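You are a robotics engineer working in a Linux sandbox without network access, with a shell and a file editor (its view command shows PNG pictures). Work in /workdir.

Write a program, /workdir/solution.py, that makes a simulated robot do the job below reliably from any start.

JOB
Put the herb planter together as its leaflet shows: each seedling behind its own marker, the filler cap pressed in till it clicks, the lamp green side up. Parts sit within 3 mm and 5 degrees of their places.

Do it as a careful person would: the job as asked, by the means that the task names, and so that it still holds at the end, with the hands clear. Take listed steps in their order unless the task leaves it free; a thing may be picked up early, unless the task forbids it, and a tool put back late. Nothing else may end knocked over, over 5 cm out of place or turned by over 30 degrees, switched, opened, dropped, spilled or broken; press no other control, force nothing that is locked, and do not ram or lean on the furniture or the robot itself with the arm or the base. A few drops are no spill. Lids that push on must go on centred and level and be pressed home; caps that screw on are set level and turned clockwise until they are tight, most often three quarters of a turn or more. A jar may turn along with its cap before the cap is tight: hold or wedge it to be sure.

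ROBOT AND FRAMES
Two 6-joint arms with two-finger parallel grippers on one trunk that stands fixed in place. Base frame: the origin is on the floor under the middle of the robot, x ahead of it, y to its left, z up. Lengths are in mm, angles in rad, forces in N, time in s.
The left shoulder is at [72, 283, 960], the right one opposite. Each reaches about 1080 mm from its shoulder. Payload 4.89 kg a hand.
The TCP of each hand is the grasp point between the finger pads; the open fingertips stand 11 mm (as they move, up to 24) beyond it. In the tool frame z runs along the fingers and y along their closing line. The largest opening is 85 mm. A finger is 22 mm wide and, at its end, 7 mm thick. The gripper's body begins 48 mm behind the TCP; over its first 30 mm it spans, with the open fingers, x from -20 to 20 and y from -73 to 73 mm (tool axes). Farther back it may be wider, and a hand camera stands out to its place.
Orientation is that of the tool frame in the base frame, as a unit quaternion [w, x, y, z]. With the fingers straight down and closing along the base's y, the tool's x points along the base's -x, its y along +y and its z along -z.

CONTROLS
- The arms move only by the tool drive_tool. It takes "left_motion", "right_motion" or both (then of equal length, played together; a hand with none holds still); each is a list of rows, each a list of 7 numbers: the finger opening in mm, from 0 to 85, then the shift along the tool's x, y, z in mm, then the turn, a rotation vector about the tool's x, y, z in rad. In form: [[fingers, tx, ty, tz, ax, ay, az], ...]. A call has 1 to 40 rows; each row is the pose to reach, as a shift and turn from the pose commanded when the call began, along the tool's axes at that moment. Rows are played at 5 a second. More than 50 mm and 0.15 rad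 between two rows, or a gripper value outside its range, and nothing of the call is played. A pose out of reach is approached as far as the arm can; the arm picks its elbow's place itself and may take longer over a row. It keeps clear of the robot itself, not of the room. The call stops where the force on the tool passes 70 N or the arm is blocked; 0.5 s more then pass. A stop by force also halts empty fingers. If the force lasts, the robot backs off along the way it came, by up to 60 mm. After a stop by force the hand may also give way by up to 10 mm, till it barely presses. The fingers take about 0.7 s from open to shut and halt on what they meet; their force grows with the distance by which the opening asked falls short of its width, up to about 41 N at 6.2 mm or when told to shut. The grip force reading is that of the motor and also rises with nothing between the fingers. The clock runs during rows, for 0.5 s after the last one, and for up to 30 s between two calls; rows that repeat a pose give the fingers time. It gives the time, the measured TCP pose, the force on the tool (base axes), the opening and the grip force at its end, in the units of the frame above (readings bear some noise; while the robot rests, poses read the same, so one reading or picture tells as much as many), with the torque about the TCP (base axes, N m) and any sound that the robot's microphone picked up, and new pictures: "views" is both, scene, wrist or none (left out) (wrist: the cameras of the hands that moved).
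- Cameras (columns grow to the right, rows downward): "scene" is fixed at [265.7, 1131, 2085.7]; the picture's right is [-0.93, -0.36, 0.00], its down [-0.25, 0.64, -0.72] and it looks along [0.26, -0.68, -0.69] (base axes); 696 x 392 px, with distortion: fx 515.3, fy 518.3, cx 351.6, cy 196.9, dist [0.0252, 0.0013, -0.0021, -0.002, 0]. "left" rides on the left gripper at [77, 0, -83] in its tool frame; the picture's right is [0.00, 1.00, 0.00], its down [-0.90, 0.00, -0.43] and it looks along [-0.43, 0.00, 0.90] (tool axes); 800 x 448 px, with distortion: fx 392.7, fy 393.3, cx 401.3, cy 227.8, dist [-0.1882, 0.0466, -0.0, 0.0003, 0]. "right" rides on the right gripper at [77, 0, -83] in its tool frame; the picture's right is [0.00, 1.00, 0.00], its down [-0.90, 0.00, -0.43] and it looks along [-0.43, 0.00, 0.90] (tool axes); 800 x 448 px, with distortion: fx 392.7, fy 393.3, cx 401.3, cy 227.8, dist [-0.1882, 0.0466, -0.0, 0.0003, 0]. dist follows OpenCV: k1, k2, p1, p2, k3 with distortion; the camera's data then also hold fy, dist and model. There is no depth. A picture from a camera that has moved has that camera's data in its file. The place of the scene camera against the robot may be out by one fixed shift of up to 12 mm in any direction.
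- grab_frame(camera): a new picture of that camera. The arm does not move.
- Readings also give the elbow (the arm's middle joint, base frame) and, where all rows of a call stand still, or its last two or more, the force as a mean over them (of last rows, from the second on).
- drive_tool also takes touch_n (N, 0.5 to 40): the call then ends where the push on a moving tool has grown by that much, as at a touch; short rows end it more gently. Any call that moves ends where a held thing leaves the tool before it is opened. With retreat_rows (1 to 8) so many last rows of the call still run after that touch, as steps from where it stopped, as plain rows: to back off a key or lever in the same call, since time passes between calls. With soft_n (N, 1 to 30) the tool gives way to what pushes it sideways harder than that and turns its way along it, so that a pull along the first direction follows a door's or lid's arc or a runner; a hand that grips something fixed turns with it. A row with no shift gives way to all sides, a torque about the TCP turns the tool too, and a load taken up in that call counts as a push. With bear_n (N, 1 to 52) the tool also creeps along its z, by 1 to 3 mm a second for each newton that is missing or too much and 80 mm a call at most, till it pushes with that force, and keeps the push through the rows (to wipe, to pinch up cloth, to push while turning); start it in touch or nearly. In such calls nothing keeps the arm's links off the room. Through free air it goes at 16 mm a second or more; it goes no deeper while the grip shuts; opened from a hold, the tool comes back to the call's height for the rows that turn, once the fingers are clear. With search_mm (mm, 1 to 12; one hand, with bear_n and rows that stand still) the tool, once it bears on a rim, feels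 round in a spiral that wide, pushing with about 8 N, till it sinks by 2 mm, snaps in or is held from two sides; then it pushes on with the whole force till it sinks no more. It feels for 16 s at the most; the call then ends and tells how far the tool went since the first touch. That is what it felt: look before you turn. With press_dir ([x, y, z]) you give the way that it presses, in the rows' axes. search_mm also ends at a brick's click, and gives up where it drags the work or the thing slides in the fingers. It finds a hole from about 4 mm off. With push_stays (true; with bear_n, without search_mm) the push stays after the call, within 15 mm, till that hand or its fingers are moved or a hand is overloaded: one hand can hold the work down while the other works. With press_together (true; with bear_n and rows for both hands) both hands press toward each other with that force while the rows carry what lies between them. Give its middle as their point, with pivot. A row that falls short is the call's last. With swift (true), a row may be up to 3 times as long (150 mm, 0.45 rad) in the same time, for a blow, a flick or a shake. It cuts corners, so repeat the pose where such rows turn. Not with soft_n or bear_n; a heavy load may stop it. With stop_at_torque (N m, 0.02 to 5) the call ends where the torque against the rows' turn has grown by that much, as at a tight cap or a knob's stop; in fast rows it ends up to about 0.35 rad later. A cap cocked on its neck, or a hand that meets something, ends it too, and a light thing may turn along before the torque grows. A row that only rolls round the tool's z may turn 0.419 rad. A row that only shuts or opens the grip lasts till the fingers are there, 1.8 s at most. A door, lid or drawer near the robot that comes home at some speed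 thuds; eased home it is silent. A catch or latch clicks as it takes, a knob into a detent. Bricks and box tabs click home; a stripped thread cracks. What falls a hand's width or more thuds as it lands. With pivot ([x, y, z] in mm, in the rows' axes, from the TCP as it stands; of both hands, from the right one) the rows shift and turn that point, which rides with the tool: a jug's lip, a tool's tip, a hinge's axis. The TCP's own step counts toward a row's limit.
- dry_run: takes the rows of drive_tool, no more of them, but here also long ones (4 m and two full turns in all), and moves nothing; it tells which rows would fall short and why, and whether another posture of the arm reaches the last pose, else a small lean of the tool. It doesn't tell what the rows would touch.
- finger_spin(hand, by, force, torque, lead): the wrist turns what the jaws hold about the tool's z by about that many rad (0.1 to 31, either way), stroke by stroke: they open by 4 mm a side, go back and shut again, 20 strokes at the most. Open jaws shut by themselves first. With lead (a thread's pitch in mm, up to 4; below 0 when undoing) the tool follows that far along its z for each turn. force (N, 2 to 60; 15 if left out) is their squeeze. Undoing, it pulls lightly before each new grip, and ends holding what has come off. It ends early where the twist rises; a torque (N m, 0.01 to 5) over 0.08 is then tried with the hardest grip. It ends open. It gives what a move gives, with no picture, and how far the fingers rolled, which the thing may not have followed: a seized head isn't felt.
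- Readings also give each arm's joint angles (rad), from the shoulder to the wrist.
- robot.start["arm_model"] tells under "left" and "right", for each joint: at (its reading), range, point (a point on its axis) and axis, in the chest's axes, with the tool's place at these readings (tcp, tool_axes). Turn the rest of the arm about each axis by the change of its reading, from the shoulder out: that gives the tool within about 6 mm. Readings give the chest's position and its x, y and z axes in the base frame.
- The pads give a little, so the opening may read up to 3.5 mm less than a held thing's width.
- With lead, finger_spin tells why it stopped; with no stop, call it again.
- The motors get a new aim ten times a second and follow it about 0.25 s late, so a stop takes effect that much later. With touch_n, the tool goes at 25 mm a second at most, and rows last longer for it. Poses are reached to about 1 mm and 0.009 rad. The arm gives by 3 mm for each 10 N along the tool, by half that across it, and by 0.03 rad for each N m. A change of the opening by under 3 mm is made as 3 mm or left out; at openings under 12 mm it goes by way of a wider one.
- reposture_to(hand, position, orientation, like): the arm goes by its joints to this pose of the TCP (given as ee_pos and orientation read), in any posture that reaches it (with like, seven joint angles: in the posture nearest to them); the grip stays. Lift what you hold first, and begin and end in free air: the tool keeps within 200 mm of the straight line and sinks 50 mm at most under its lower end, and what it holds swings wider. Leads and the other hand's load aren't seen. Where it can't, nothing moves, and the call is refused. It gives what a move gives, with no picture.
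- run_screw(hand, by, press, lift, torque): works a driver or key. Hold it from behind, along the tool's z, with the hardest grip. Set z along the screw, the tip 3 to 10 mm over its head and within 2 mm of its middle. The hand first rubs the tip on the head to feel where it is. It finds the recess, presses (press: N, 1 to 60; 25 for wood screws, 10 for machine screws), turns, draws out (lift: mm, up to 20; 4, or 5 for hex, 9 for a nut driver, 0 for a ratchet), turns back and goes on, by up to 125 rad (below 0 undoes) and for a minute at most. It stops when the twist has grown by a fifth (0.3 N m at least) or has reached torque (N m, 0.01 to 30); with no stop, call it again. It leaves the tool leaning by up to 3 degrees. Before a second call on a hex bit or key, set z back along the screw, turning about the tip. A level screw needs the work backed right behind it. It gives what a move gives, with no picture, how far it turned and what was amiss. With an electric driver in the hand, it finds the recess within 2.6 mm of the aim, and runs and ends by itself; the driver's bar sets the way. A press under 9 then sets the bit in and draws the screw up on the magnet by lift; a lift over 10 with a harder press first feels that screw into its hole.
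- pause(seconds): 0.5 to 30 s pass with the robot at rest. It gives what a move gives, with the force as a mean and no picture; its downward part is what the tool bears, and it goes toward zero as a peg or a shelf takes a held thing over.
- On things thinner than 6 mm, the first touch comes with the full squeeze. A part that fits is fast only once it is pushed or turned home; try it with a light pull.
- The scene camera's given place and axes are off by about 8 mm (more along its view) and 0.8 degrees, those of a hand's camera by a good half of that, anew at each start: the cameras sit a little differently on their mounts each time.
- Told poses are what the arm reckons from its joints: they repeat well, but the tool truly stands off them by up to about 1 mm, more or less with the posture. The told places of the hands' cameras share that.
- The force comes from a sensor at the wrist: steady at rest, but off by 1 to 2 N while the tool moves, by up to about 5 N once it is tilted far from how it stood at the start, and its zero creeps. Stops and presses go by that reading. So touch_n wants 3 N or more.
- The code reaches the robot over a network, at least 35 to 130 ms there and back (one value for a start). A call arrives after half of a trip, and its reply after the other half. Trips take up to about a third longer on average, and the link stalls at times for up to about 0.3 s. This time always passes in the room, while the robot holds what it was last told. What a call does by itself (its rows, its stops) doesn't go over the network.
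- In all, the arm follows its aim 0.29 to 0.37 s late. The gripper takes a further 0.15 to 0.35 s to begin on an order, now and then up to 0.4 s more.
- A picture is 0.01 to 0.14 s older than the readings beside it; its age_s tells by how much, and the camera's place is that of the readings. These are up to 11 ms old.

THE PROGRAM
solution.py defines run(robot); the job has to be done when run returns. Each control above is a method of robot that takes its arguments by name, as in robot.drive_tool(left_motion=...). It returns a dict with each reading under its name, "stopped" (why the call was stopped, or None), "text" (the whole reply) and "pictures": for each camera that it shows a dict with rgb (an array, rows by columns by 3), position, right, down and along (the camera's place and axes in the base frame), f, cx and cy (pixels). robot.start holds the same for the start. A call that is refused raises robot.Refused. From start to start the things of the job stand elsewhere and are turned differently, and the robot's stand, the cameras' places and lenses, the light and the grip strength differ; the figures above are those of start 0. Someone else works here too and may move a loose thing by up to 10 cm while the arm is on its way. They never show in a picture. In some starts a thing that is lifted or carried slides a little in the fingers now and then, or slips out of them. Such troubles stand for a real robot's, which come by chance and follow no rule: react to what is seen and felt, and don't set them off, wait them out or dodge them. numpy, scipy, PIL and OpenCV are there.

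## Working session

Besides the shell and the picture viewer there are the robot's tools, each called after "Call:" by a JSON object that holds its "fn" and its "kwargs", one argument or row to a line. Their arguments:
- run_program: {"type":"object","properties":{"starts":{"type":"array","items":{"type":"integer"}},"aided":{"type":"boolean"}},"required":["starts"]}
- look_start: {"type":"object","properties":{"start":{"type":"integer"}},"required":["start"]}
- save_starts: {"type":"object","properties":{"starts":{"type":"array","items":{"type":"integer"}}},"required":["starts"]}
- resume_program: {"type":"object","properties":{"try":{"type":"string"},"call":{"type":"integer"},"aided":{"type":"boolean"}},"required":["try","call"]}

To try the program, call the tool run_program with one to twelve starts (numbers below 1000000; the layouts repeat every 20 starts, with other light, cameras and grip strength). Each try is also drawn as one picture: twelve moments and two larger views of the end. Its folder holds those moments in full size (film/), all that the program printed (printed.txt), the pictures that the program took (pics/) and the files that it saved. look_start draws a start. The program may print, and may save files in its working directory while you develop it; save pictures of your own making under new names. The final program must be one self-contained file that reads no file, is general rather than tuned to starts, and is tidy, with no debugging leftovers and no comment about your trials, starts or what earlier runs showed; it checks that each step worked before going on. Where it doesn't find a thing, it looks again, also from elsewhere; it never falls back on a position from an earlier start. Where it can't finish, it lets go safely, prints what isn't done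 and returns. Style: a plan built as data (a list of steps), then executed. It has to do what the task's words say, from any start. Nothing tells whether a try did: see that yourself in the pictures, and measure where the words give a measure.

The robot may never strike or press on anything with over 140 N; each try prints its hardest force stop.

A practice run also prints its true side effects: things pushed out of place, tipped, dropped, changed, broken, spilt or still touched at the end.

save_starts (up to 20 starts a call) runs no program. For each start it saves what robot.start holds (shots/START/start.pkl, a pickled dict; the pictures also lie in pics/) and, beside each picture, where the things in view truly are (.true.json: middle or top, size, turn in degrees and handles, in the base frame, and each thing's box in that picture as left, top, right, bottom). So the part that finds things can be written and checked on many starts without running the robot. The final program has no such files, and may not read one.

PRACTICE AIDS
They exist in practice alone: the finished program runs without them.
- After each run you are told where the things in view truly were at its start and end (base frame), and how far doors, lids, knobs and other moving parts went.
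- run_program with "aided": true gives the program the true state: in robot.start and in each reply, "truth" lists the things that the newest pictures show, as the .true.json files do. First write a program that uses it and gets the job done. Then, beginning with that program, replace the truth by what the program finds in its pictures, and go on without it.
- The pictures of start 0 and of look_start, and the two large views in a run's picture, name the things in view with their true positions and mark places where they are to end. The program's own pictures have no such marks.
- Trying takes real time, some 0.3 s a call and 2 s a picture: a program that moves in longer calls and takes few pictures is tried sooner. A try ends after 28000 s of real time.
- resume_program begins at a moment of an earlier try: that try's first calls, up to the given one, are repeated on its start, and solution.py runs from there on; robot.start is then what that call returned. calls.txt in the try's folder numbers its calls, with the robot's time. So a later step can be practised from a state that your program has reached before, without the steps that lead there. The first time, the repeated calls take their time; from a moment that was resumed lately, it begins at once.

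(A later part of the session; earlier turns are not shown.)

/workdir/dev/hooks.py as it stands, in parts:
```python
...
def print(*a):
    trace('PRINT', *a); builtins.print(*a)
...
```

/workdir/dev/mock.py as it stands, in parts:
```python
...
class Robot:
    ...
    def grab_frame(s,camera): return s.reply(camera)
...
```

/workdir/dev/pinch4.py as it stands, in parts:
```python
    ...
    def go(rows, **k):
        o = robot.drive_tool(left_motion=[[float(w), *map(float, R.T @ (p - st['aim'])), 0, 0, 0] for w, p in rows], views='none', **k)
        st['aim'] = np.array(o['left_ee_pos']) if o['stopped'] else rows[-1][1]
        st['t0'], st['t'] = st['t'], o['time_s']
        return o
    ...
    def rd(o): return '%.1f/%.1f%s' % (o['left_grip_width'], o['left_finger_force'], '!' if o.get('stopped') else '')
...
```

```bash
cd /workdir && cat src/f_steps.py | tail -n +331
```

```text
        homes = [] if self.holder(Thing(thing.kind, thing.home)) else [Berth(thing.home, 0, 60, 3, 0)]
        self.set_down(arm, [*homes, *self.rests(thing, thing.home)])


# ---------------------------------------------------------------- doing the steps

class Job(Hands):
    """Carries the steps of a plan out, and keeps track of those that are done."""

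    def __init__(self, robot, plan):
        super().__init__(robot, ['trough', *(step.kind for step in plan if isinstance(step, Insert)), 'leaflet'])
        self.plan = plan
        self.done = {}  # the steps that are done, each with its part
        self.troubles = Counter()  # how often each step has gone wrong
        self.missing[0].fitted = True

    def undone(self):
        return [step for step in self.plan if step not in self.done]

    def carry_out(self, step):
        action = {Survey: self.survey, Insert: self.insert, Press: self.press, Check: self.check}[type(step)]
        self.done[step] = action(step)

    def the(self, kind):
        """The known things of a kind, after a search of the table if there are none."""
        for sweeps in ([], SWEEPS):
            self.comb(sweeps)
            if self.all(kind):
                return self.all(kind)[0]
        raise Trouble(f'the {kind} is not to be seen')

    def berth(self, step):
        return Berth(self.the(step.base).at @ shift(*step.seat), step.entry, step.hover, step.drop, step.push)

    def seated(self, thing, at, step):
        """Whether a pose is a step's seat. A loose part is first tried for better than is needed."""
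        return sits(thing.shape, at, self.berth(step).at, 2.3 if step.loose and self.troubles[step] < 3 else 3.2)

    def base(self):
        """The part by which the planter's place is told."""
        return next((deck for deck in self.all('deck') + self.missing if deck.kind == 'deck' and deck.fitted),
                    next(iter(self.all('trough')), None))

    # ------------------------------------------------------------ the steps

    def survey(self, step):
        albums = [(self.calibrate(arm, gauge), self.half(arm)) for arm, gauge in zip(self.arms, step.gauges)]
        for arm, (views, _) in zip(self.arms, albums):
            self.balance(arm, views)
        middle = self.the('trough').at[1, 3]
        self.region = np.c_[WORKSPACE[:, 0], [middle - TABLE_SPAN, middle + TABLE_SPAN]]
        self.gather('leaflet', [([view for views, _ in albums for view in views], WORKSPACE)], 0)
        self.gather_all(self.missing, albums, 3)
        albums.clear()
        self.comb(SWEEPS[1:])

    def insert(self, step):
        loose = [thing for thing in self.all(step.kind) if not thing.fitted]
        arm = next((arm for arm in self.arms if arm.load), None)
        if arm and arm.load not in loose:
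            self.put_back(arm)
            raise Trouble('another part was in the hand')
        thing = next((thing for thing in loose if not arm and self.seated(thing, thing.at, step)), None)
        if not thing:
            thing = self.deliver(arm or self.take(step), step)
        thing.fitted, thing.doubtful = True, False
        return thing

    def take(self, step):
        """Gets a part for a step into a hand that can bring it to its seat. Returns the arm."""
        for _ in range(4):
            if all(thing.fitted for thing in self.all(step.kind)):
                self.comb(SWEEPS)
            goal = self.berth(step)
            loose = [thing for thing in self.all(step.kind) if not thing.fitted]
            if not loose:
                raise Trouble(f'no {step.kind} is to be seen')
            thing, way, rest = self.pick(loose, goal)
            if step.hides and not rest:
                self.preview(step, thing, way)
            self.fetch(thing, way, step.hover)
            if not rest:
                return way.arm
            self.set_down(way.arm, [rest, Berth(thing.home, 0, step.hover, 4, 0)])
            self.hunt(thing)
        raise Trouble(f'the {step.kind} does not come to lie handily')

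    def preview(self, step, thing, way):
        """Measures a step's base with the empty hand, from over the pose that it is going to have."""
        arm, tool = way.arm, self.best_way(way.arm, way.grip, way.hold, thing, self.berth(step)).tool
        arm.opening = OPEN
        self.confirm(self.the(step.base), [self.go(arm, arm.drawn_in(shift(z=rise) @ tool), look=True)
                                           for rise in (130, 60)])

    def line_up(self, arm, step):
        """Brings the held thing over its seat, by sight. Returns the tool's pose with the thing
        seated, and how far over that it has to be let go."""
        thing, planned, base = arm.load, arm.gripped, self.the(step.base)
        way = self.way_in(arm, self.berth(step))
        if not way:
            raise Trouble(f'the {thing.kind} cannot be brought to its seat as it is held')
        early = round((way.tool @ arm.hold)[2, 3] - self.berth(step).at[2, 3], 2)
        above = shift(z=step.hover - early) @ way.tool
        views = [self.go(arm, arm.drawn_in(shift(z=14) @ above), look=True), arm.move(above, look=True)]
        for last in (False, False, True):
            self.look_at_load(arm, views)
            if apart(arm.gripped, planned) > 3 or turned(arm.gripped, planned) > 3:
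                raise Trouble(f'the {thing.kind} has slid in the fingers')
            if not step.hides:
                self.confirm(base, views)
            hover = shift(z=step.hover) @ nearest(thing.shape, self.berth(step).at, thing.at)
            motion = hover @ inverse(thing.at)
            if last or apart(hover, thing.at) < 1.5 and turned(hover, thing.at) < 0.5:
                break
            views[1] = arm.move(motion @ arm.aim, look=True)
        sidestep = unit(np.cross(arm.aim[:3, 1], Z)) * SIDESTEPS[arm.misses] * bool(step.push)
        goal = pose((motion @ arm.aim)[:3, :3], (motion @ views[1].tool)[:3, 3] + sidestep)
        arm.move(shift(*arm.aim[:3, 3] - arm.at[:3, 3]) @ goal)
        return shift(z=-step.hover) @ goal, early

    def deliver(self, arm, step):
        """Puts the held thing into its seat, lets go and looks at it."""
        thing = arm.load
        goal, early = self.line_up(arm, step)
        berth = self.berth(step)
        if self.lower(arm, goal, berth, early) > np.clip(step.entry / 2, 3, 6):
            arm.move(shift(z=goal[2, 3] + step.hover - arm.aim[2, 3]) @ arm.aim)
            arm.misses += 1
            self.the(step.base).doubtful = arm.misses == (2 if step.hides else 3)
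            raise Trouble(f'the {thing.kind} did not go in')
        thing.at = nearest(thing.shape, berth.at, thing.at)
        arm.hold = inverse(arm.at) @ thing.at
        found = self.measure(thing, [self.release(arm)], SEATED)
        if step.loose or not (good(found) and weight(found) > 1.1 and self.seated(thing, found.at, step)):
            self.hunt(thing)
            if thing in self.missing or not self.seated(thing, thing.at, step):
                raise Trouble(f'the {thing.kind} does not sit right')
        return thing

    def press(self, step):
        cap = self.the(step.kind)
        berth = Berth(cap.at, 0, 20, 0, 0)
        way = min((self.best_way(arm, grip, hold, cap, berth) for _, grip, hold in holds(cap.shape, [FINGERTIPS])
                   for arm in self.arms), key=lambda way: way.cost)
        if way.cost == np.inf:
            raise Trouble(f'there is no way to press the {cap.kind}')
        arm, hold, heard = way.arm, inverse(cap.at) @ way.tool, any('snap' in arm.sounds for arm in self.arms)
        arm.opening = 0
        self.confirm(self.base(), [self.go(arm, way.tool @ shift(z=-STAND_OFF), look=True)])
        arm.move(shift(z=10) @ cap.at @ hold)
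        arm.grip, arm.sounds = FINGERTIPS, ''
        if not touched(arm.feel(-Z * 16, 1.5)):
            cap.doubtful = True
            raise Trouble(f'the {cap.kind} is not under the fingers')
        for force in step.forces:
            arm.push(force)
            if heard or 'snap' in arm.sounds:
                break
        self.release(arm)
        if not heard and 'snap' not in arm.sounds:
            print(f'No click was heard from the {cap.kind}; it is looked at instead.')
            views = self.look_around(arm, cap.middle)
            self.confirm(self.base(), views)
            if self.measure(cap, views, STANDING).at[2, 3] > cap.at[2, 3]:
                raise Trouble(f'the {cap.kind} is not home')
        return cap

    def check(self, step):
        base = self.the('deck')
        views = self.look_around(self.handiest(base.middle), base.middle + 50 * Z, FROM_THE_FRONT)
        self.confirm(base, views)
        for thing in self.mounted():
            thing.doubtful = self.astray(thing, views)
        if any(thing.doubtful for thing in self.things):
            raise Trouble('a part does not seem to sit right')

    # ------------------------------------------------------------ putting things right

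    def mounted(self):
        """The parts that sit in the planter's trough and deck."""
        return [thing for thing in self.things if thing.fitted and thing.kind not in ('trough', 'deck')]

    def astray(self, thing, views):
        """Whether the pictures show that a thing is not in the seat that it was put in."""
        step = next(step for step, part in self.done.items() if part is thing and isinstance(step, Insert))
        seat = self.berth(step).at
        found = self.measure(thing, views, SEATED)
        if good(found):
            return not sits(thing.shape, found.at, seat, 4.5)
        return found.colours < 0.3 or found.count > 40 and found.edges < 0.4

    def gone(self, thing, views):
        """Whether a thing has left its place; if it has not, its pose is noted anew."""
        found = self.measure(thing, views, TUMBLED if thing.doubtful and not thing.fitted else None)
        if good(found):
            self.relocate(thing, found.at)
        return not good(found) and (thing.doubtful or found.count > 40)

    def seek(self, things, album):
        for thing in things:
            self.lose(thing)
        self.gather_all(things, album, 5)

    def covered(self):
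        """Whether a loose deck may hide the trough. Level and at its seat's height it is in the
        trough, and so tells where that stands."""
        step = next(step for step in self.plan if isinstance(step, Insert) and step.kind == 'deck')
        for deck, trough in product(self.all('deck'), self.all('trough')):
            if deck.fitted or trough.distance(deck.skin, 20).min() > 15:
                return False
            seat = shift(z=self.berth(step).at[2, 3] - deck.at[2, 3]) @ levelled(deck.at)
            if sits(deck.shape, deck.at, seat) and apart(seat, trough.at) < 40:
                self.relocate(trough, seat @ inverse(shift(*step.seat)))
        return self.base().kind == 'trough'

    def hunt(self, thing):
        """Finds a thing again whose place is in doubt, and whatever it may have upset."""
        spot = np.r_[np.clip(thing.middle[:2], *self.region), min(thing.middle[2], self.table + 60)]
        views = self.look_around(self.handiest(spot), spot)
        album = [(views, spot[:2] + [[-170], [170]])]
        near = [other for other in self.solid() if other.distance(spot[None])[0] < 150 or other is thing]
        self.seek([other for other in near if not other.fitted and self.gone(other, views)], album)
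        if self.base() in near and not self.covered() and self.gone(self.base(), views):
            self.seek([self.base()], album)
        if self.base() in self.things:
            strays = [other for other in self.mounted() if other in near and self.astray(other, views)]
            self.done = {step: part for step, part in self.done.items() if part not in strays}
            for other in strays:
                other.fitted = False
            self.seek(strays, album)
        for other in near:
            other.doubtful = False
        self.comb(SWEEPS)

    def recover(self):
        """Frees the hands after a trouble, unless it is worth going on, and finds what is in doubt."""
        for arm in self.arms:
            if arm.load:
                arm.setbacks += 1
                self.look_at_load(arm, [arm.look()])
                if arm.setbacks > 6 or arm.misses == len(SIDESTEPS):
                    self.put_back(arm)
            elif arm.grip:
                self.release(arm)
        while doubts := [thing for thing in self.things if thing.doubtful]:
            self.hunt(doubts[0])

    def finish(self):
        """Lets go of what is still held and takes both hands away."""
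        for arm, _ in product(self.arms, range(3)):
            try:
                if arm.load:
                    self.look_at_load(arm, [arm.look()])
                    self.put_back(arm)
                elif arm.grip:
                    self.release(arm)
                self.park(arm)
            except Trouble as trouble:
                print(f'While clearing away: {trouble}')


def run(robot):
    job = Job(robot, PLAN)
    while job.undone() and job.troubles[job.undone()[0]] < MOST_TRIES:
        try:
            job.recover()
            job.carry_out(job.undone()[0])
        except Trouble as trouble:
            step = job.undone()[0]
            job.troubles[step] += 1
            print(f'{step.title}: {trouble}')
    job.finish()
    print('Not done: ' + '; '.join(step.title for step in job.undone()) if job.undone() else 'The planter is done.')
```

```bash
cd /workdir && cat src/e_bench.py
```

```text
# ---------------------------------------------------------------- the table top

WORKSPACE = np.array([(590, -720), (1170, 720)])
TABLE_SPAN = 505.0  # how far to either side of the trough parts are looked for
# Likely errors of a pose, as fit takes them.
STANDING = (0.5, 0.5, 6, 3, 3, 1.5)  # of a part that was sighted upright
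TUMBLED = (6, 6, 6, 4, 4, 5)         # of one that was sighted in another way
KNOWN = (0.7, 0.7, 3, 2.5, 2.5, 0.6)  # of one that was measured before
LEVEL = (0.05, 0.05, 3, 2.5, 2.5, 0.6)  # of such a one that stands
STEADY = (0.1, 0.1, 0.6, 2, 2, 0.6)  # of the planter
SEATED = (1, 1, 1, 2, 2, 1.5)  # of a part that was put in
# Pictures of the left half of the table, as x, y, yaw and tilt; those of the right half mirror them.
SWEEPS = [[(780, y, 0, 20) for y in (460, 240, 20)],
          [(690, y, 25, -10) for y in (520, 300, 80)] + [(950, y, -30, 15) for y in (80, 300, 520)]]
# Pictures of one spot, as yaw and tilt.
ALL_ROUND = ((-70, 10), (0, -10), (70, 10))
FAR_APART = ((-75, 28), (0, -20), (75, 28))
FROM_THE_FRONT = ((-40, 30), (0, 35), (40, 30))


def good(found, edges=0.56):
    return found.edges > edges and found.colours > 0.55 and found.count > 20


def merit(found):
    return found.edges + 0.4 * found.colours


def weight(found):
    """How strongly pictures speak for a fit."""
    return (found.edges - 0.5) * found.count ** 0.5


def leaning(target, yaw, tilt, distance):
    """The tool's pose from which its camera looks at a point."""
    axes = turn(Z, yaw) @ turn(Y, -tilt) @ DOWN
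    return shift(*target) @ axes @ pose(LENS[:3, :3]) @ shift(z=-distance) @ inverse(LENS)


def spins(shape, at):
    """The poses that look like a given one, that one first where the part is not round."""
    if shape.rounded:
        level = np.degrees(np.arctan2(-at[2, 1], -at[2, 0])) if angle(at[:3, 2], Z) > 10 else 0
        return [at @ turn(Z, level + spin) for spin in range(0, 360, 15)]
    return [at, at @ turn(Z, 180)] if shape.half_turn else [at]


def nearest(shape, seat, at):
    """Of the poses that look like seat, the one that is the least turn away from at."""
    if shape.rounded:
        return pose((swing(at[:3, 2], seat[:3, 2]) @ at)[:3, :3], seat[:3, 3])
    return min(spins(shape, seat), key=lambda spun: turned(spun, at))


class Bench:
    """What is known of the table top, and the ways over it."""

    def __init__(self, robot, kinds):
        self.arms = [Arm(robot, side) for side in ('right', 'left')]
        self.things = []
        self.missing = [Thing(kind) for kind in kinds]
        self.letdowns = []  # the tool's poses in grips that failed
        self.ghosts = []    # sightings that a closer look disproved: the part's kind and its pose
        self.table = 750.0
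        self.region = WORKSPACE

    def all(self, kind):
        return [thing for thing in self.things if thing.kind == kind]

    def others(self, *left_out):
        return [thing for thing in self.things if thing not in left_out]

    def solid(self, *left_out):
        """The parts that are in no hand, and can hide one another."""
        held = [arm.load for arm in self.arms]
        return [thing for thing in self.others(*left_out, *held) if thing.kind not in ('holder', 'leaflet')]

    def holder(self, thing):
        """The holder that a thing stands in, if it stands on a board."""
        foot = thing.at @ shift(z=-thing.shape.height)
        on_board = abs(foot[2, 3] - self.table - BOARD) < 4.5 and angle(foot[:3, 2], Z) < 8
        return [Thing('holder', foot @ shift(z=thing.shape.socket))] * bool(on_board and thing.shape.socket)

    def relocate(self, thing, at):
        """Notes a thing's new pose; the planter moves as a whole."""
        if thing.fitted:
            motion = at @ inverse(thing.at)
            for part in self.things:
                part.at = motion @ part.at if part.fitted else part.at
        thing.at = at

    def lose(self, thing):
        self.things.remove(thing)
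        self.missing.insert(0, thing)

    # ------------------------------------------------------------ getting about

    def gaps(self, arm, tool, opening, things, load=None, floor=None):
        """The room that a pose leaves to the floor and to each thing, beyond a safe margin."""
        groups = [carry(tool, points) for points in hand_points(round(opening))]
        groups += [arm.posture(tool).bones, np.zeros((0, 3)) if load is None else carry(tool, load)]
        points = np.vstack(groups)
        margins = np.repeat([1, 3, 6, 64, 2], [len(group) for group in groups])
        floor = self.table + BOARD if floor is None else floor
        return np.array([(points[:, 2] - margins).min() - floor]
                        + [(thing.distance(points, margins + 20) - margins).min() for thing in things])

    def route(self, arm, goal):
        """Corners of a way to a pose that keeps the arm and its load clear of everything."""
        load = carry(arm.hold, arm.load.shape.skin) if arm.load else None
        things = self.others(arm.load)

        def room(tool):
            return self.gaps(arm, tool, arm.opening, things, load)

        ends = [(end, room(end)) for end in (arm.aim, goal)]

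        def clear(tool, margin):
            needed = np.min([gaps - 2 + 0.2 * apart(tool, end) for end, gaps in ends], axis=0)
            return arm.reaches(tool, 0) and (room(tool) >= np.minimum(needed, margin)).all()

        top = max(arm.aim[2, 3], goal[2, 3])
        for margin in (18, 6):
            for rise, back in sorted(product((0, 30, 70, 120, 170, 230), (0, 90, 200)), key=sum):
                corners = [arm.drawn_in(shift(z=top + rise - end[2, 3]) @ end, back) for end, _ in ends] + [goal]
                legs = [leg for leg in zip([arm.aim] + corners, corners) if not np.allclose(*leg, atol=1e-3)]
                if all(clear(tool, margin) for leg in legs for tool in arm.line(*leg, 22, 9)):
                    return [end for _, end in legs] or [goal]
        raise Trouble(f'there is no clear way for the {arm.side} arm')

    def park(self, arm):
        rest = shift(500, 500 * arm.sign, 1100) @ DOWN
        if apart(arm.aim, rest) > 10:
            arm.move(*self.route(arm, rest))

    def go(self, arm, goal, look=False):
        """Takes an arm to a pose, with the other one out of its way."""
        for other in self.arms:
            if other is not arm:
                self.park(other)
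        return arm.move(*self.route(arm, goal), look=look)

    def look_over(self, arm, target, yaw, tilt):
        """A picture of a point, from above the tallest part."""
        ceiling = max([self.table + 210] + [thing.skin[:, 2].max() for thing in self.solid() if thing.fitted]) + 25
        for distance in range(280, 520, 10):
            tool = leaning(target, yaw, tilt, distance)
            if carry(tool, np.vstack(hand_points(OPEN)))[:, 2].min() > ceiling:
                break
        arm.opening, tool = OPEN, arm.drawn_in(tool)
        for _ in range(8):
            if self.gaps(arm, tool, OPEN, self.things).min() < 15:
                tool = arm.drawn_in(shift(z=12) @ tool, 16)
        return self.go(arm, tool, look=True)

    def look_around(self, arm, target, angles=ALL_ROUND):
        facing = arm.posture(leaning(target, 0, 0, 300)).pan * (angles != FROM_THE_FRONT)
        return [self.look_over(arm, target, facing + yaw, tilt) for yaw, tilt in angles]

    def sweep(self, arm, stops):
        return [self.look_over(arm, (x, y * arm.sign, self.table + 40), yaw * arm.sign, tilt)
                for x, y, yaw, tilt in stops]

    def handiest(self, target):
        """The free arm that has the least far to reach to a point."""
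        return min((arm for arm in self.arms if not arm.load), key=lambda arm: np.linalg.norm(target - arm.shoulder))

    # ------------------------------------------------------------ finding things

    def measure(self, thing, views, freedom=None, reach=4.0, calibrate=False):
        """Fits a thing to pictures, from where it is thought to be."""
        views = [view for view in views if view.covers(thing.skin)] or views
        guess = thing.at
        if not freedom and angle(guess[:3, 2], Z) < 1.5:
            guess, freedom = levelled(guess), STEADY if thing.fitted else LEVEL
        return fit(views, thing.kind, guess, freedom or KNOWN, self.solid(thing) + self.holder(thing), reach,
                   shift(*thing.middle), calibrate)

    def confirm(self, thing, views):
        """Makes sure that a thing is where it was, and notes its pose more exactly."""
        found = self.measure(thing, views)
        if good(found) or found.edges > 0.7 and found.count > 100:
            self.relocate(thing, found.at)
        elif found.colours < 0.4 or found.count > 20 and (found.edges < 0.4 or apart(found.at, thing.at) > 2.5):
            thing.doubtful = True
            raise Trouble(f'the {thing.kind} is not where it was')

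    def stances(self, thing, effort):
        """Poses to search for, with the search's step and their likely errors.

        By effort: as laid out, turned any way, fallen over, on top of something, leaning on something.
        """
        shape = thing.shape
        big = shape.skin[:, 0].max() > 100
        step = 7.0 if big else 3.0 if effort < 2 else 4.5
        stride = min(15, np.degrees(1.6 * step / shape.skin[:, 0].max()))
        feet = [thing.skin[:, 2].min() - self.table] if thing.fitted and thing.at is not None else shape.stands
        yaws, leans = np.arange(0, 180 if shape.half_turn and effort < 2 else 360, stride), [turn(X, 0)]
        if effort == 0:
            yaws = [side + off for side in range(0, 180 if shape.half_turn else 360, 90)
                    for off in stride * np.arange(-2, 3)]
        if effort > 1 and (thing.fitted or thing.kind == 'leaflet') or effort == 1 and shape.rounded:
            feet = []
        elif effort > 1:
            feet = (0, BOARD) if effort == 2 else range(0, 100, 11)
            leans += [turn(X, lean) for lean in shape.lies] + [turn(Y, lean) for lean in shape.edgewise]
        if effort > 2 and big and thing.at is not None:
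            yaws = np.degrees(np.arctan2(thing.at[1, 0], thing.at[0, 0])) + stride * np.arange(-8, 9)
        if effort > 3 and big:
            leans += [turn(axis, lean) for axis in (X, Y) for lean in (-28, -14, 14, 28)]
        elif effort > 3:
            leans += [turn(X, lean) @ turn(Z, spin) for lean in range(15, 180, 15)
                      for spin in ([0] if shape.rounded else range(0, 180, 30))]
        poses = [shift(z=self.table + foot) @ shape.resting(lean, yaw) for foot, lean in product(feet, leans)
                 for yaw in ([0] if shape.rounded and abs(lean[2, 2]) > 0.999 else yaws)]
        return poses, step, STANDING if effort < 2 else TUMBLED

    def sightings(self, thing, views, region, effort, least):
        """Fits at the poses at which the pictures show a thing's kind, with at least a share of its edges."""
        stances, step, freedom = self.stances(thing, effort)
        rough = not views[0].arm.calibrated
        guesses = search(views, thing.shape, stances, *np.clip(region, *self.region), step) if stances else []
        fits = [self.measure(Thing(thing.kind, guess), views, freedom, step * (2 if rough else 1.5), rough)
                for guess in guesses]
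        return [found for found in fits if good(found, least)
                or not rough and found.edges > 0.68 and found.colours > 0.35 and found.count > 100]

    def believable(self, kind, at):
        """Whether a sighting is neither of a part that is known nor one that was disproved.
        A part without colours is also easily seen in the edges of others, and then lies within them."""
        new = Thing(kind, at)
        if any(kind == ghost and apart(at, where) < 12 and turned(at, nearest(new.shape, where, at)) < 20
               for ghost, where in self.ghosts):
            return False
        axis = carry(at, np.linspace(0, -new.shape.height, 12)[:, None] * Z)
        if not new.shape.patches and any(np.mean(thing.distance(axis, 10) < 5) > 0.4 for thing in self.solid()):
            return False
        core = new.middle + 0.8 * (new.skin - new.middle)
        return all(np.linalg.norm(new.middle - thing.middle) > 20
                   and np.mean(thing.distance(core, opaque=True) < -1) < 0.06
                   for thing in self.things if thing.family == new.family)

    def gather(self, kind, albums, effort, least=0.56):
        """Notes the missing things of a kind that sets of pictures show, each within its region.
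        A weak sighting is looked at from nearby first."""
        wanted = [thing for thing in self.missing if thing.kind == kind]
        fits = [found for album in albums if wanted for found in self.sightings(wanted[0], *album, effort, least)]
        for found in sorted(fits, key=lambda found: (merit(found) - 0.85) * found.count ** 0.5, reverse=True):
            if not wanted or not self.believable(kind, found.at):
                continue
            sure = good(found) and weight(found) > 1.7 and (wanted[0].shape.patches or effort == 0)
            if not sure and kind != 'leaflet' and all(arm.calibrated for arm in self.arms):
                seen = Thing(kind, found.at)
                found = self.measure(seen, self.look_around(self.handiest(seen.middle), seen.middle), TUMBLED)
                if not good(found) or weight(found) < 0.8:
                    self.ghosts.append((kind, seen.at))
                    continue
            thing = wanted.pop(0)
            if thing.at is None:
                thing.at = nearest(thing.shape, found.at, turn(Z, -45))
            self.relocate(thing, nearest(thing.shape, found.at, thing.at))
            self.missing.remove(thing)
            self.things.append(thing)

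    def gather_all(self, things, albums, efforts):
        """Gathers with growing effort. A fallen part has to show well while there are poses left to try."""
        for effort, kind in product(range(efforts), dict.fromkeys(thing.kind for thing in things)):
            self.gather(kind, albums, effort, 0.46 if effort == 0 else 0.66 if 1 < effort < efforts - 1 else 0.56)

    def half(self, arm):
        """An arm's half of the table."""
        return np.c_[WORKSPACE[:, 0], sorted([-60 * arm.sign, WORKSPACE[1, 1] * arm.sign])]

    def comb(self, sweeps):
        """Searches the whole table for missing parts, from one set of directions after another."""
        for stops in sweeps:
            if any(thing.kind != 'leaflet' for thing in self.missing):
                free = [arm for arm in self.arms if not arm.load]
                albums = [(self.sweep(arm, stops), self.half(arm) if len(free) > 1 else WORKSPACE) for arm in free]
                self.gather_all(self.missing, albums, 4)

    def calibrate(self, arm, kind):
        """Finds how a camera sits on its hand, from all round a big part. Returns the pictures."""
        arm.move(shift(z=max(0, 1080 - arm.aim[2, 3])) @ arm.aim)
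        for thing in self.all(kind):
            self.lose(thing)
        for stops in SWEEPS:
            views = self.sweep(arm, stops)
            for effort in range(2):
                self.gather(kind, [(views, WORKSPACE)], effort)
            if self.all(kind):
                break
        else:
            raise Trouble(f'the {kind} is not to be seen')
        gauge = self.all(kind)[0]
        views += self.look_around(arm, gauge.at[:3, 3], FAR_APART)
        for reach in (12, 3):
            found = self.measure(gauge, views, (1, 1, 3, 8, 8, 8), reach, calibrate=True)
            gauge.at, arm.mount = found.at, found.mount
        if found.edges < 0.7:
            arm.mount = np.eye(4)
            raise Trouble(f'the pictures of the {kind} disagree')
        height = found.at[2, 3] - gauge.shape.height - gauge.shape.stands[0]
        self.table = (self.table + height) / 2 if any(other.calibrated for other in self.arms) else height
        arm.calibrated = True
        return views

    def balance(self, arm, views):
        """Sets a camera's colours so that the trough is white."""
        for trough in self.all('trough'):
            points = carry(trough.at, trough.shape.patches[0][1])
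            seen = np.vstack([view.smooth[tuple(view.project(points[view.shows(points)]).astype(int).T[::-1])]
                              for view in views])
            if len(seen):
                arm.balance = 1 / np.median(seen / seen.mean(axis=1, keepdims=True), axis=0)
        for view in views:
            view.cache.clear()
```

```bash
cd /workdir && cp dev/pinch4.py solution.py && cat >> solution.py <<'EOF'
PLUGS = (0, 1, 2)
def plug(robot, go, st, spot, rng, rd, f, n):
    Z = np.array([0, 0, 1.0])
    for k in range(3):
        p = spot + rng.uniform(-1, 1, 3) * [1, 0.8, 0.5]
        go([(47, st['aim'])] * 2 + [(47, p)] * 2)
        rows = [[(31, p + 0.6 * Z)], [(31, p + 0.6 * Z), (32.4, p)], [(29.5, p + 0.6 * Z)]][n]
        o = go(rows); t0 = st['t0']; out = ['%.2f:%s' % (o['time_s'] - t0, rd(o))]
        for j in range(22):
            o = robot.grab_frame(camera='scene')
            if 'left_grip_width' not in o: print(o.keys(), file=f); f.flush(); return False
            out.append('%.2f:%s' % (o['time_s'] - t0, rd(o)))
            if o['time_s'] - t0 > 2.4: break
        print(n, *out, file=f); f.flush()
    go([(47, st['aim'])] * 3)
    return True
EOF
```

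```text
(no output)
```

Call:
{"fn": "run_program", "kwargs": {
  "starts": [401,406,202],
  "aided": true
}}

```text
start 401: the program ran to its end; ended at 13 s after 8 calls; force stops 0; side effects: none; picture: runs/048_start401/film.png
truly, at the start (base frame, mm): planter trough middle [790.0, 50.0, 787.0], turned -90.0 degrees; water-level float middle [820.0, -370.0, 811.0], turned -90.0 degrees; planter deck middle [790.0, -205.0, 772.0], turned 0.0 degrees; net cup middle [675.0, 330.0, 785.0], turned -90.0 degrees; sage seedling middle [675.0, 255.0, 814.0], turned -90.0 degrees; sage marker middle [675.0, 410.0, 785.0], turned -90.0 degrees; net cup middle [750.0, 330.0, 785.0], turned -90.0 degrees; dill seedling middle [750.0, 255.0, 812.0], turned -90.0 degrees; dill marker middle [750.0, 410.0, 785.0], turned -90.0 degrees; net cup middle [1014.0, 385.0, 777.0], turned -29.0 degrees; mint seedling middle [825.0, 255.0, 810.0], turned -90.0 degrees; mint marker middle [825.0, 410.0, 785.0], turned -90.0 degrees; lamp post middle [665.0, -370.0, 857.0], turned -90.0 degrees; lamp post middle [735.0, -370.0, 857.0], turned -90.0 degrees; grow lamp middle [790.0, -317.0, 778.0], turned 0.0 degrees; filler cap middle [905.0, -367.0, 767.0], turned 0.0 degrees
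truly, at the end (base frame, mm): planter trough middle [790.0, 50.0, 787.0], turned -90.0 degrees; water-level float middle [820.0, -370.0, 811.0], turned -90.0 degrees; planter deck middle [790.0, -205.0, 772.0], turned 0.0 degrees; net cup middle [675.0, 330.0, 785.0], turned -90.0 degrees; sage seedling middle [675.0, 255.0, 814.0], turned -90.0 degrees; sage marker middle [675.0, 410.0, 785.0], turned -90.0 degrees; net cup middle [750.0, 330.0, 785.0], turned -90.0 degrees; dill seedling middle [750.0, 255.0, 812.0], turned -90.0 degrees; dill marker middle [750.0, 410.0, 785.0], turned -90.0 degrees; net cup middle [1014.0, 385.0, 777.0], turned -29.0 degrees; mint seedling middle [825.0, 255.0, 810.0], turned -90.0 degrees; mint marker middle [825.0, 410.0, 785.0], turned -90.0 degrees; lamp post middle [665.0, -370.0, 857.0], turned -90.0 degrees; lamp post middle [735.0, -370.0, 857.0], turned -90.0 degrees; grow lamp middle [790.0, -317.0, 778.0], turned 0.0 degrees; filler cap middle [905.0, -367.0, 767.0], turned 0.0 degrees

start 406: the program ran to its end; ended at 14 s after 8 calls; force stops 0; side effects: herb plug sage broken; picture: runs/048_start406/film.png
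truly, at the start (base frame, mm): planter trough middle [790.0, 0.0, 787.0], turned -90.0 degrees; water-level float middle [820.0, -420.0, 811.0], turned -90.0 degrees; planter deck middle [790.0, -255.0, 772.0], turned 0.0 degrees; net cup middle [675.0, 280.0, 785.0], turned -90.0 degrees; sage seedling middle [675.0, 205.0, 814.0], turned -90.0 degrees; sage marker middle [675.0, 360.0, 785.0], turned -90.0 degrees; net cup middle [750.0, 280.0, 785.0], turned -90.0 degrees; dill seedling middle [750.0, 205.0, 812.0], turned -90.0 degrees; dill marker middle [750.0, 360.0, 785.0], turned -90.0 degrees; net cup middle [825.0, 280.0, 785.0], turned -90.0 degrees; mint seedling middle [825.0, 205.0, 810.0], turned -90.0 degrees; mint marker middle [825.0, 360.0, 785.0], turned -90.0 degrees; lamp post middle [665.0, -420.0, 857.0], turned -90.0 degrees; lamp post middle [735.0, -420.0, 857.0], turned -90.0 degrees; grow lamp middle [790.0, -367.0, 778.0], turned 0.0 degrees; filler cap middle [905.0, -417.0, 767.0], turned 0.0 degrees
truly, at the end (base frame, mm): planter trough middle [790.0, 0.0, 787.0], turned -90.0 degrees; water-level float middle [820.0, -420.0, 811.0], turned -90.0 degrees; planter deck middle [790.0, -255.0, 772.0], turned 0.0 degrees; net cup middle [675.0, 280.0, 785.0], turned -90.0 degrees; sage seedling middle [676.0, 206.0, 814.0], turned -90.0 degrees; sage marker middle [675.0, 360.0, 785.0], turned -90.0 degrees; net cup middle [750.0, 280.0, 785.0], turned -90.0 degrees; dill seedling middle [750.0, 205.0, 812.0], turned -90.0 degrees; dill marker middle [750.0, 360.0, 785.0], turned -90.0 degrees; net cup middle [825.0, 280.0, 785.0], turned -90.0 degrees; mint seedling middle [825.0, 205.0, 810.0], turned -90.0 degrees; mint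 marker middle [825.0, 360.0, 785.0], turned -90.0 degrees; lamp post middle [665.0, -420.0, 857.0], turned -90.0 degrees; lamp post middle [735.0, -420.0, 857.0], turned -90.0 degrees; grow lamp middle [790.0, -367.0, 778.0], turned 0.0 degrees; filler cap middle [905.0, -417.0, 767.0], turned 0.0 degrees

start 202: the program ran to its end; ended at 13 s after 8 calls; force stops 0; side effects: none; picture: runs/048_start202/film.png
truly, at the start (base frame, mm): planter trough middle [790.0, 50.0, 787.0], turned -90.0 degrees; water-level float middle [820.0, -370.0, 811.0], turned -90.0 degrees; planter deck middle [790.0, -205.0, 772.0], turned 0.0 degrees; net cup middle [675.0, 330.0, 785.0], turned -90.0 degrees; sage seedling middle [675.0, 255.0, 814.0], turned -90.0 degrees; sage marker middle [675.0, 410.0, 785.0], turned -90.0 degrees; net cup middle [750.0, 330.0, 785.0], turned -90.0 degrees; dill seedling middle [750.0, 255.0, 812.0], turned -90.0 degrees; dill marker middle [750.0, 410.0, 785.0], turned -90.0 degrees; net cup middle [920.0, 309.0, 777.0], turned -134.0 degrees; mint seedling middle [825.0, 255.0, 810.0], turned -90.0 degrees; mint marker middle [825.0, 410.0, 785.0], turned -90.0 degrees; lamp post middle [665.0, -370.0, 857.0], turned -90.0 degrees; lamp post middle [735.0, -370.0, 857.0], turned -90.0 degrees; grow lamp middle [790.0, -317.0, 778.0], turned 0.0 degrees; filler cap middle [905.0, -367.0, 767.0], turned 0.0 degrees
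truly, at the end (base frame, mm): planter trough middle [790.0, 50.0, 787.0], turned -90.0 degrees; water-level float middle [820.0, -370.0, 811.0], turned -90.0 degrees; planter deck middle [790.0, -205.0, 772.0], turned 0.0 degrees; net cup middle [675.0, 330.0, 785.0], turned -90.0 degrees; sage seedling middle [675.0, 255.0, 814.0], turned -91.0 degrees; sage marker middle [675.0, 410.0, 785.0], turned -90.0 degrees; net cup middle [750.0, 330.0, 785.0], turned -90.0 degrees; dill seedling middle [750.0, 255.0, 812.0], turned -90.0 degrees; dill marker middle [750.0, 410.0, 785.0], turned -90.0 degrees; net cup middle [920.0, 309.0, 777.0], turned -134.0 degrees; mint seedling middle [825.0, 255.0, 810.0], turned -90.0 degrees; mint marker middle [825.0, 410.0, 785.0], turned -90.0 degrees; lamp post middle [665.0, -370.0, 857.0], turned -90.0 degrees; lamp post middle [735.0, -370.0, 857.0], turned -90.0 degrees; grow lamp middle [790.0, -317.0, 778.0], turned 0.0 degrees; filler cap middle [905.0, -367.0, 767.0], turned 0.0 degrees
```

```bash
cd /workdir && for s in 401 406 202; do cat runs/048_start$s/trace.txt; cat runs/048_start$s/calls.txt | tail -3 | cut -c1-300; done
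```

```text
dict_keys(['stopped', 'text', 'taken', 'truth', 'pictures'])
6 11.2 s drive_tool
7 11.3 s grab_frame
8 13.2 s drive_tool
dict_keys(['stopped', 'text', 'taken', 'truth', 'pictures'])
6 12.1 s drive_tool
7 12.2 s grab_frame
8 14.2 s drive_tool
dict_keys(['stopped', 'text', 'taken', 'truth', 'pictures'])
6 11.2 s drive_tool
7 11.3 s grab_frame
8 13.3 s drive_tool
```

```bash
cd /workdir && cp dev/pinch4.py solution.py && cat >> solution.py <<'EOF'
PLUGS = (0, 1, 2)
def plug(robot, go, st, spot, rng, rd, f, n):
    Z = np.array([0, 0, 1.0])
    for k in range(15):
        p = spot + rng.uniform(-1, 1, 3) * [1, 0.8, 0.5]
        go([(47, st['aim'])] + [(47, p + 0.6 * Z)] * 1)
        v = 'BCD'[(k + n) % 3]
        up = p + 0.6 * Z
        rows = dict(B=[(31, p), (32.4, p), (32.4, p), (32.4, p), (32.4, p)],
                    C=[(31, p), (31, up), (31, p), (32.4, p), (32.4, p)],
                    D=[(30, p), (31.4, p), (31.4, p), (31.4, p), (31.4, p)])[v]
        o = go(rows); out = ['%.2f:%s' % (o['time_s'] - st['t0'], rd(o))]
        o = go([(o['left_grip_width'], p)] * 2); out.append('%.2f:%s' % (o['time_s'] - st['t0'], rd(o)))
        print(n, v, *out, file=f); f.flush()
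    go([(47, st['aim'])] * 3)
    return True
EOF
```

```text
(no output)
```

Call:
{"fn": "run_program", "kwargs": {
  "starts": [401,406,202,102,119,300],
  "aided": true
}}

```text
start 401: the program ran to its end; ended at 247 s after 149 calls; force stops 0; side effects: herb plug sage broken; herb plug mint broken; picture: runs/049_start401/film.png
truly, at the start (base frame, mm): planter trough middle [790.0, 50.0, 787.0], turned -90.0 degrees; water-level float middle [820.0, -370.0, 811.0], turned -90.0 degrees; planter deck middle [790.0, -205.0, 772.0], turned 0.0 degrees; net cup middle [675.0, 330.0, 785.0], turned -90.0 degrees; sage seedling middle [675.0, 255.0, 814.0], turned -90.0 degrees; sage marker middle [675.0, 410.0, 785.0], turned -90.0 degrees; net cup middle [750.0, 330.0, 785.0], turned -90.0 degrees; dill seedling middle [750.0, 255.0, 812.0], turned -90.0 degrees; dill marker middle [750.0, 410.0, 785.0], turned -90.0 degrees; net cup middle [1014.0, 385.0, 777.0], turned -29.0 degrees; mint seedling middle [825.0, 255.0, 810.0], turned -90.0 degrees; mint marker middle [825.0, 410.0, 785.0], turned -90.0 degrees; lamp post middle [665.0, -370.0, 857.0], turned -90.0 degrees; lamp post middle [735.0, -370.0, 857.0], turned -90.0 degrees; grow lamp middle [790.0, -317.0, 778.0], turned 0.0 degrees; filler cap middle [905.0, -367.0, 767.0], turned 0.0 degrees
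truly, at the end (base frame, mm): planter trough middle [790.0, 50.0, 787.0], turned -90.0 degrees; water-level float middle [820.0, -370.0, 811.0], turned -90.0 degrees; planter deck middle [790.0, -205.0, 772.0], turned 0.0 degrees; net cup middle [675.0, 330.0, 785.0], turned -90.0 degrees; sage seedling middle [675.0, 255.0, 814.0], turned -90.0 degrees; sage marker middle [675.0, 410.0, 785.0], turned -90.0 degrees; net cup middle [750.0, 330.0, 785.0], turned -90.0 degrees; dill seedling middle [750.0, 255.0, 812.0], turned -90.0 degrees; dill marker middle [750.0, 410.0, 785.0], turned -90.0 degrees; net cup middle [1014.0, 385.0, 777.0], turned -29.0 degrees; mint seedling middle [825.0, 256.0, 810.0], turned -91.0 degrees; mint marker middle [825.0, 410.0, 785.0], turned -90.0 degrees; lamp post middle [665.0, -370.0, 857.0], turned -90.0 degrees; lamp post middle [735.0, -370.0, 857.0], turned -90.0 degrees; grow lamp middle [790.0, -317.0, 778.0], turned 0.0 degrees; filler cap middle [905.0, -367.0, 767.0], turned 0.0 degrees

start 406: the program ran to its end; ended at 263 s after 149 calls; force stops 0; side effects: herb plug sage broken; herb plug mint broken; picture: runs/049_start406/film.png
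truly, at the start (base frame, mm): planter trough middle [790.0, 0.0, 787.0], turned -90.0 degrees; water-level float middle [820.0, -420.0, 811.0], turned -90.0 degrees; planter deck middle [790.0, -255.0, 772.0], turned 0.0 degrees; net cup middle [675.0, 280.0, 785.0], turned -90.0 degrees; sage seedling middle [675.0, 205.0, 814.0], turned -90.0 degrees; sage marker middle [675.0, 360.0, 785.0], turned -90.0 degrees; net cup middle [750.0, 280.0, 785.0], turned -90.0 degrees; dill seedling middle [750.0, 205.0, 812.0], turned -90.0 degrees; dill marker middle [750.0, 360.0, 785.0], turned -90.0 degrees; net cup middle [825.0, 280.0, 785.0], turned -90.0 degrees; mint seedling middle [825.0, 205.0, 810.0], turned -90.0 degrees; mint marker middle [825.0, 360.0, 785.0], turned -90.0 degrees; lamp post middle [665.0, -420.0, 857.0], turned -90.0 degrees; lamp post middle [735.0, -420.0, 857.0], turned -90.0 degrees; grow lamp middle [790.0, -367.0, 778.0], turned 0.0 degrees; filler cap middle [905.0, -417.0, 767.0], turned 0.0 degrees
truly, at the end (base frame, mm): planter trough middle [790.0, 0.0, 787.0], turned -90.0 degrees; water-level float middle [820.0, -420.0, 811.0], turned -90.0 degrees; planter deck middle [790.0, -255.0, 772.0], turned 0.0 degrees; net cup middle [675.0, 280.0, 785.0], turned -90.0 degrees; sage seedling middle [675.0, 206.0, 814.0], turned -90.0 degrees; sage marker middle [675.0, 360.0, 785.0], turned -90.0 degrees; net cup middle [750.0, 280.0, 785.0], turned -90.0 degrees; dill seedling middle [750.0, 205.0, 812.0], turned -91.0 degrees; dill marker middle [750.0, 360.0, 785.0], turned -90.0 degrees; net cup middle [825.0, 280.0, 785.0], turned -90.0 degrees; mint seedling middle [825.0, 205.0, 810.0], turned -90.0 degrees; mint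 marker middle [825.0, 360.0, 785.0], turned -90.0 degrees; lamp post middle [665.0, -420.0, 857.0], turned -90.0 degrees; lamp post middle [735.0, -420.0, 857.0], turned -90.0 degrees; grow lamp middle [790.0, -367.0, 778.0], turned 0.0 degrees; filler cap middle [905.0, -417.0, 767.0], turned 0.0 degrees

start 202: the program ran to its end; ended at 253 s after 149 calls; force stops 0; side effects: none; picture: runs/049_start202/film.png
truly, at the start (base frame, mm): planter trough middle [790.0, 50.0, 787.0], turned -90.0 degrees; water-level float middle [820.0, -370.0, 811.0], turned -90.0 degrees; planter deck middle [790.0, -205.0, 772.0], turned 0.0 degrees; net cup middle [675.0, 330.0, 785.0], turned -90.0 degrees; sage seedling middle [675.0, 255.0, 814.0], turned -90.0 degrees; sage marker middle [675.0, 410.0, 785.0], turned -90.0 degrees; net cup middle [750.0, 330.0, 785.0], turned -90.0 degrees; dill seedling middle [750.0, 255.0, 812.0], turned -90.0 degrees; dill marker middle [750.0, 410.0, 785.0], turned -90.0 degrees; net cup middle [920.0, 309.0, 777.0], turned -134.0 degrees; mint seedling middle [825.0, 255.0, 810.0], turned -90.0 degrees; mint marker middle [825.0, 410.0, 785.0], turned -90.0 degrees; lamp post middle [665.0, -370.0, 857.0], turned -90.0 degrees; lamp post middle [735.0, -370.0, 857.0], turned -90.0 degrees; grow lamp middle [790.0, -317.0, 778.0], turned 0.0 degrees; filler cap middle [905.0, -367.0, 767.0], turned 0.0 degrees
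truly, at the end (base frame, mm): planter trough middle [790.0, 50.0, 787.0], turned -90.0 degrees; water-level float middle [820.0, -370.0, 811.0], turned -90.0 degrees; planter deck middle [790.0, -205.0, 772.0], turned 0.0 degrees; net cup middle [675.0, 330.0, 785.0], turned -90.0 degrees; sage seedling middle [675.0, 255.0, 814.0], turned -90.0 degrees; sage marker middle [675.0, 410.0, 785.0], turned -90.0 degrees; net cup middle [750.0, 330.0, 785.0], turned -90.0 degrees; dill seedling middle [750.0, 255.0, 812.0], turned -91.0 degrees; dill marker middle [750.0, 410.0, 785.0], turned -90.0 degrees; net cup middle [920.0, 309.0, 777.0], turned -134.0 degrees; mint seedling middle [825.0, 256.0, 810.0], turned -91.0 degrees; mint marker middle [825.0, 410.0, 785.0], turned -90.0 degrees; lamp post middle [665.0, -370.0, 857.0], turned -90.0 degrees; lamp post middle [735.0, -370.0, 857.0], turned -90.0 degrees; grow lamp middle [790.0, -317.0, 778.0], turned 0.0 degrees; filler cap middle [905.0, -367.0, 767.0], turned 0.0 degrees

start 102: the program ran to its end; ended at 240 s after 149 calls; force stops 0; side effects: herb plug sage broken; herb plug mint broken; picture: runs/049_start102/film.png
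truly, at the start (base frame, mm): planter trough middle [790.0, 50.0, 787.0], turned -90.0 degrees; water-level float middle [820.0, -370.0, 811.0], turned -90.0 degrees; planter deck middle [790.0, -205.0, 772.0], turned 0.0 degrees; net cup middle [675.0, 330.0, 785.0], turned -90.0 degrees; sage seedling middle [675.0, 255.0, 814.0], turned -90.0 degrees; sage marker middle [675.0, 410.0, 785.0], turned -90.0 degrees; net cup middle [750.0, 330.0, 785.0], turned -90.0 degrees; dill seedling middle [750.0, 255.0, 812.0], turned -90.0 degrees; dill marker middle [750.0, 410.0, 785.0], turned -90.0 degrees; net cup middle [920.0, 309.0, 777.0], turned -134.0 degrees; mint seedling middle [825.0, 255.0, 810.0], turned -90.0 degrees; mint marker middle [825.0, 410.0, 785.0], turned -90.0 degrees; lamp post middle [665.0, -370.0, 857.0], turned -90.0 degrees; lamp post middle [735.0, -370.0, 857.0], turned -90.0 degrees; grow lamp middle [790.0, -317.0, 778.0], turned 0.0 degrees; filler cap middle [905.0, -367.0, 767.0], turned 0.0 degrees
truly, at the end (base frame, mm): planter trough middle [790.0, 50.0, 787.0], turned -90.0 degrees; water-level float middle [820.0, -370.0, 811.0], turned -90.0 degrees; planter deck middle [790.0, -205.0, 772.0], turned 0.0 degrees; net cup middle [675.0, 330.0, 785.0], turned -90.0 degrees; sage seedling middle [675.0, 255.0, 814.0], turned -90.0 degrees; sage marker middle [675.0, 410.0, 785.0], turned -90.0 degrees; net cup middle [750.0, 330.0, 785.0], turned -90.0 degrees; dill seedling middle [750.0, 255.0, 812.0], turned -90.0 degrees; dill marker middle [750.0, 410.0, 785.0], turned -90.0 degrees; net cup middle [920.0, 309.0, 777.0], turned -134.0 degrees; mint seedling middle [825.0, 255.0, 810.0], turned -92.0 degrees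; mint marker middle [825.0, 410.0, 785.0], turned -90.0 degrees; lamp post middle [665.0, -370.0, 857.0], turned -90.0 degrees; lamp post middle [735.0, -370.0, 857.0], turned -90.0 degrees; grow lamp middle [790.0, -317.0, 778.0], turned 0.0 degrees; filler cap middle [905.0, -367.0, 767.0], turned 0.0 degrees

start 119: the program ran to its end; ended at 256 s after 149 calls; force stops 0; side effects: none; picture: runs/049_start119/film.png
truly, at the start (base frame, mm): planter trough middle [790.0, 50.0, 787.0], turned -90.0 degrees; water-level float middle [820.0, -370.0, 811.0], turned -90.0 degrees; planter deck middle [790.0, -205.0, 772.0], turned 0.0 degrees; net cup middle [663.0, 329.0, 785.0], turned -86.0 degrees; sage seedling middle [668.0, 254.0, 814.0], turned -86.0 degrees; sage marker middle [658.0, 409.0, 785.0], turned -86.0 degrees; net cup middle [738.0, 334.0, 785.0], turned -86.0 degrees; dill seedling middle [743.0, 259.0, 812.0], turned -86.0 degrees; dill marker middle [733.0, 413.0, 785.0], turned -86.0 degrees; net cup middle [813.0, 338.0, 785.0], turned -86.0 degrees; mint seedling middle [818.0, 263.0, 810.0], turned -86.0 degrees; mint marker middle [808.0, 418.0, 785.0], turned -86.0 degrees; lamp post middle [665.0, -370.0, 857.0], turned -90.0 degrees; lamp post middle [735.0, -370.0, 857.0], turned -90.0 degrees; grow lamp middle [790.0, -317.0, 778.0], turned 0.0 degrees; filler cap middle [905.0, -367.0, 767.0], turned 0.0 degrees
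truly, at the end (base frame, mm): planter trough middle [790.0, 50.0, 787.0], turned -90.0 degrees; water-level float middle [820.0, -370.0, 811.0], turned -90.0 degrees; planter deck middle [790.0, -205.0, 772.0], turned 0.0 degrees; net cup middle [664.0, 326.0, 785.0], turned -87.0 degrees; sage seedling middle [668.0, 252.0, 814.0], turned -79.0 degrees; sage marker middle [660.0, 406.0, 785.0], turned -87.0 degrees; net cup middle [739.0, 330.0, 785.0], turned -87.0 degrees; dill seedling middle [743.0, 254.0, 812.0], turned -80.0 degrees; dill marker middle [734.0, 410.0, 785.0], turned -87.0 degrees; net cup middle [814.0, 334.0, 785.0], turned -87.0 degrees; mint seedling middle [817.0, 257.0, 810.0], turned -79.0 degrees; mint marker middle [809.0, 414.0, 785.0], turned -87.0 degrees; lamp post middle [665.0, -370.0, 857.0], turned -90.0 degrees; lamp post middle [735.0, -370.0, 857.0], turned -90.0 degrees; grow lamp middle [790.0, -317.0, 778.0], turned 0.0 degrees; filler cap middle [905.0, -367.0, 767.0], turned 0.0 degrees

start 300: the program ran to its end; ended at 250 s after 149 calls; force stops 0; side effects: none; picture: runs/049_start300/film.png
truly, at the start (base frame, mm): planter trough middle [790.0, 0.0, 787.0], turned -90.0 degrees; water-level float middle [820.0, -420.0, 811.0], turned -90.0 degrees; planter deck middle [790.0, -255.0, 772.0], turned 0.0 degrees; net cup middle [675.0, 280.0, 785.0], turned -90.0 degrees; sage seedling middle [675.0, 205.0, 814.0], turned -90.0 degrees; sage marker middle [675.0, 360.0, 785.0], turned -90.0 degrees; net cup middle [750.0, 280.0, 785.0], turned -90.0 degrees; dill seedling middle [750.0, 205.0, 812.0], turned -90.0 degrees; dill marker middle [750.0, 360.0, 785.0], turned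 -90.0 degrees; net cup middle [940.0, 277.0, 773.0], turned 71.0 degrees; mint seedling middle [825.0, 205.0, 810.0], turned -90.0 degrees; mint marker middle [825.0, 360.0, 785.0], turned -90.0 degrees; lamp post middle [665.0, -420.0, 857.0], turned -90.0 degrees; lamp post middle [735.0, -420.0, 857.0], turned -90.0 degrees; grow lamp middle [790.0, -367.0, 778.0], turned 0.0 degrees; filler cap middle [905.0, -417.0, 767.0], turned 0.0 degrees
truly, at the end (base frame, mm): planter trough middle [790.0, 0.0, 787.0], turned -90.0 degrees; water-level float middle [820.0, -420.0, 811.0], turned -90.0 degrees; planter deck middle [790.0, -255.0, 772.0], turned 0.0 degrees; net cup middle [675.0, 280.0, 785.0], turned -90.0 degrees; sage seedling middle [675.0, 205.0, 814.0], turned -89.0 degrees; sage marker middle [675.0, 360.0, 785.0], turned -90.0 degrees; net cup middle [750.0, 280.0, 785.0], turned -90.0 degrees; dill seedling middle [750.0, 205.0, 812.0], turned -91.0 degrees; dill marker middle [750.0, 360.0, 785.0], turned -90.0 degrees; net cup middle [940.0, 277.0, 773.0], turned 71.0 degrees; mint seedling middle [825.0, 205.0, 810.0], turned -90.0 degrees; mint marker middle [825.0, 360.0, 785.0], turned -90.0 degrees; lamp post middle [665.0, -420.0, 857.0], turned -90.0 degrees; lamp post middle [735.0, -420.0, 857.0], turned -90.0 degrees; grow lamp middle [790.0, -367.0, 778.0], turned 0.0 degrees; filler cap middle [905.0, -417.0, 767.0], turned 0.0 degrees
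```

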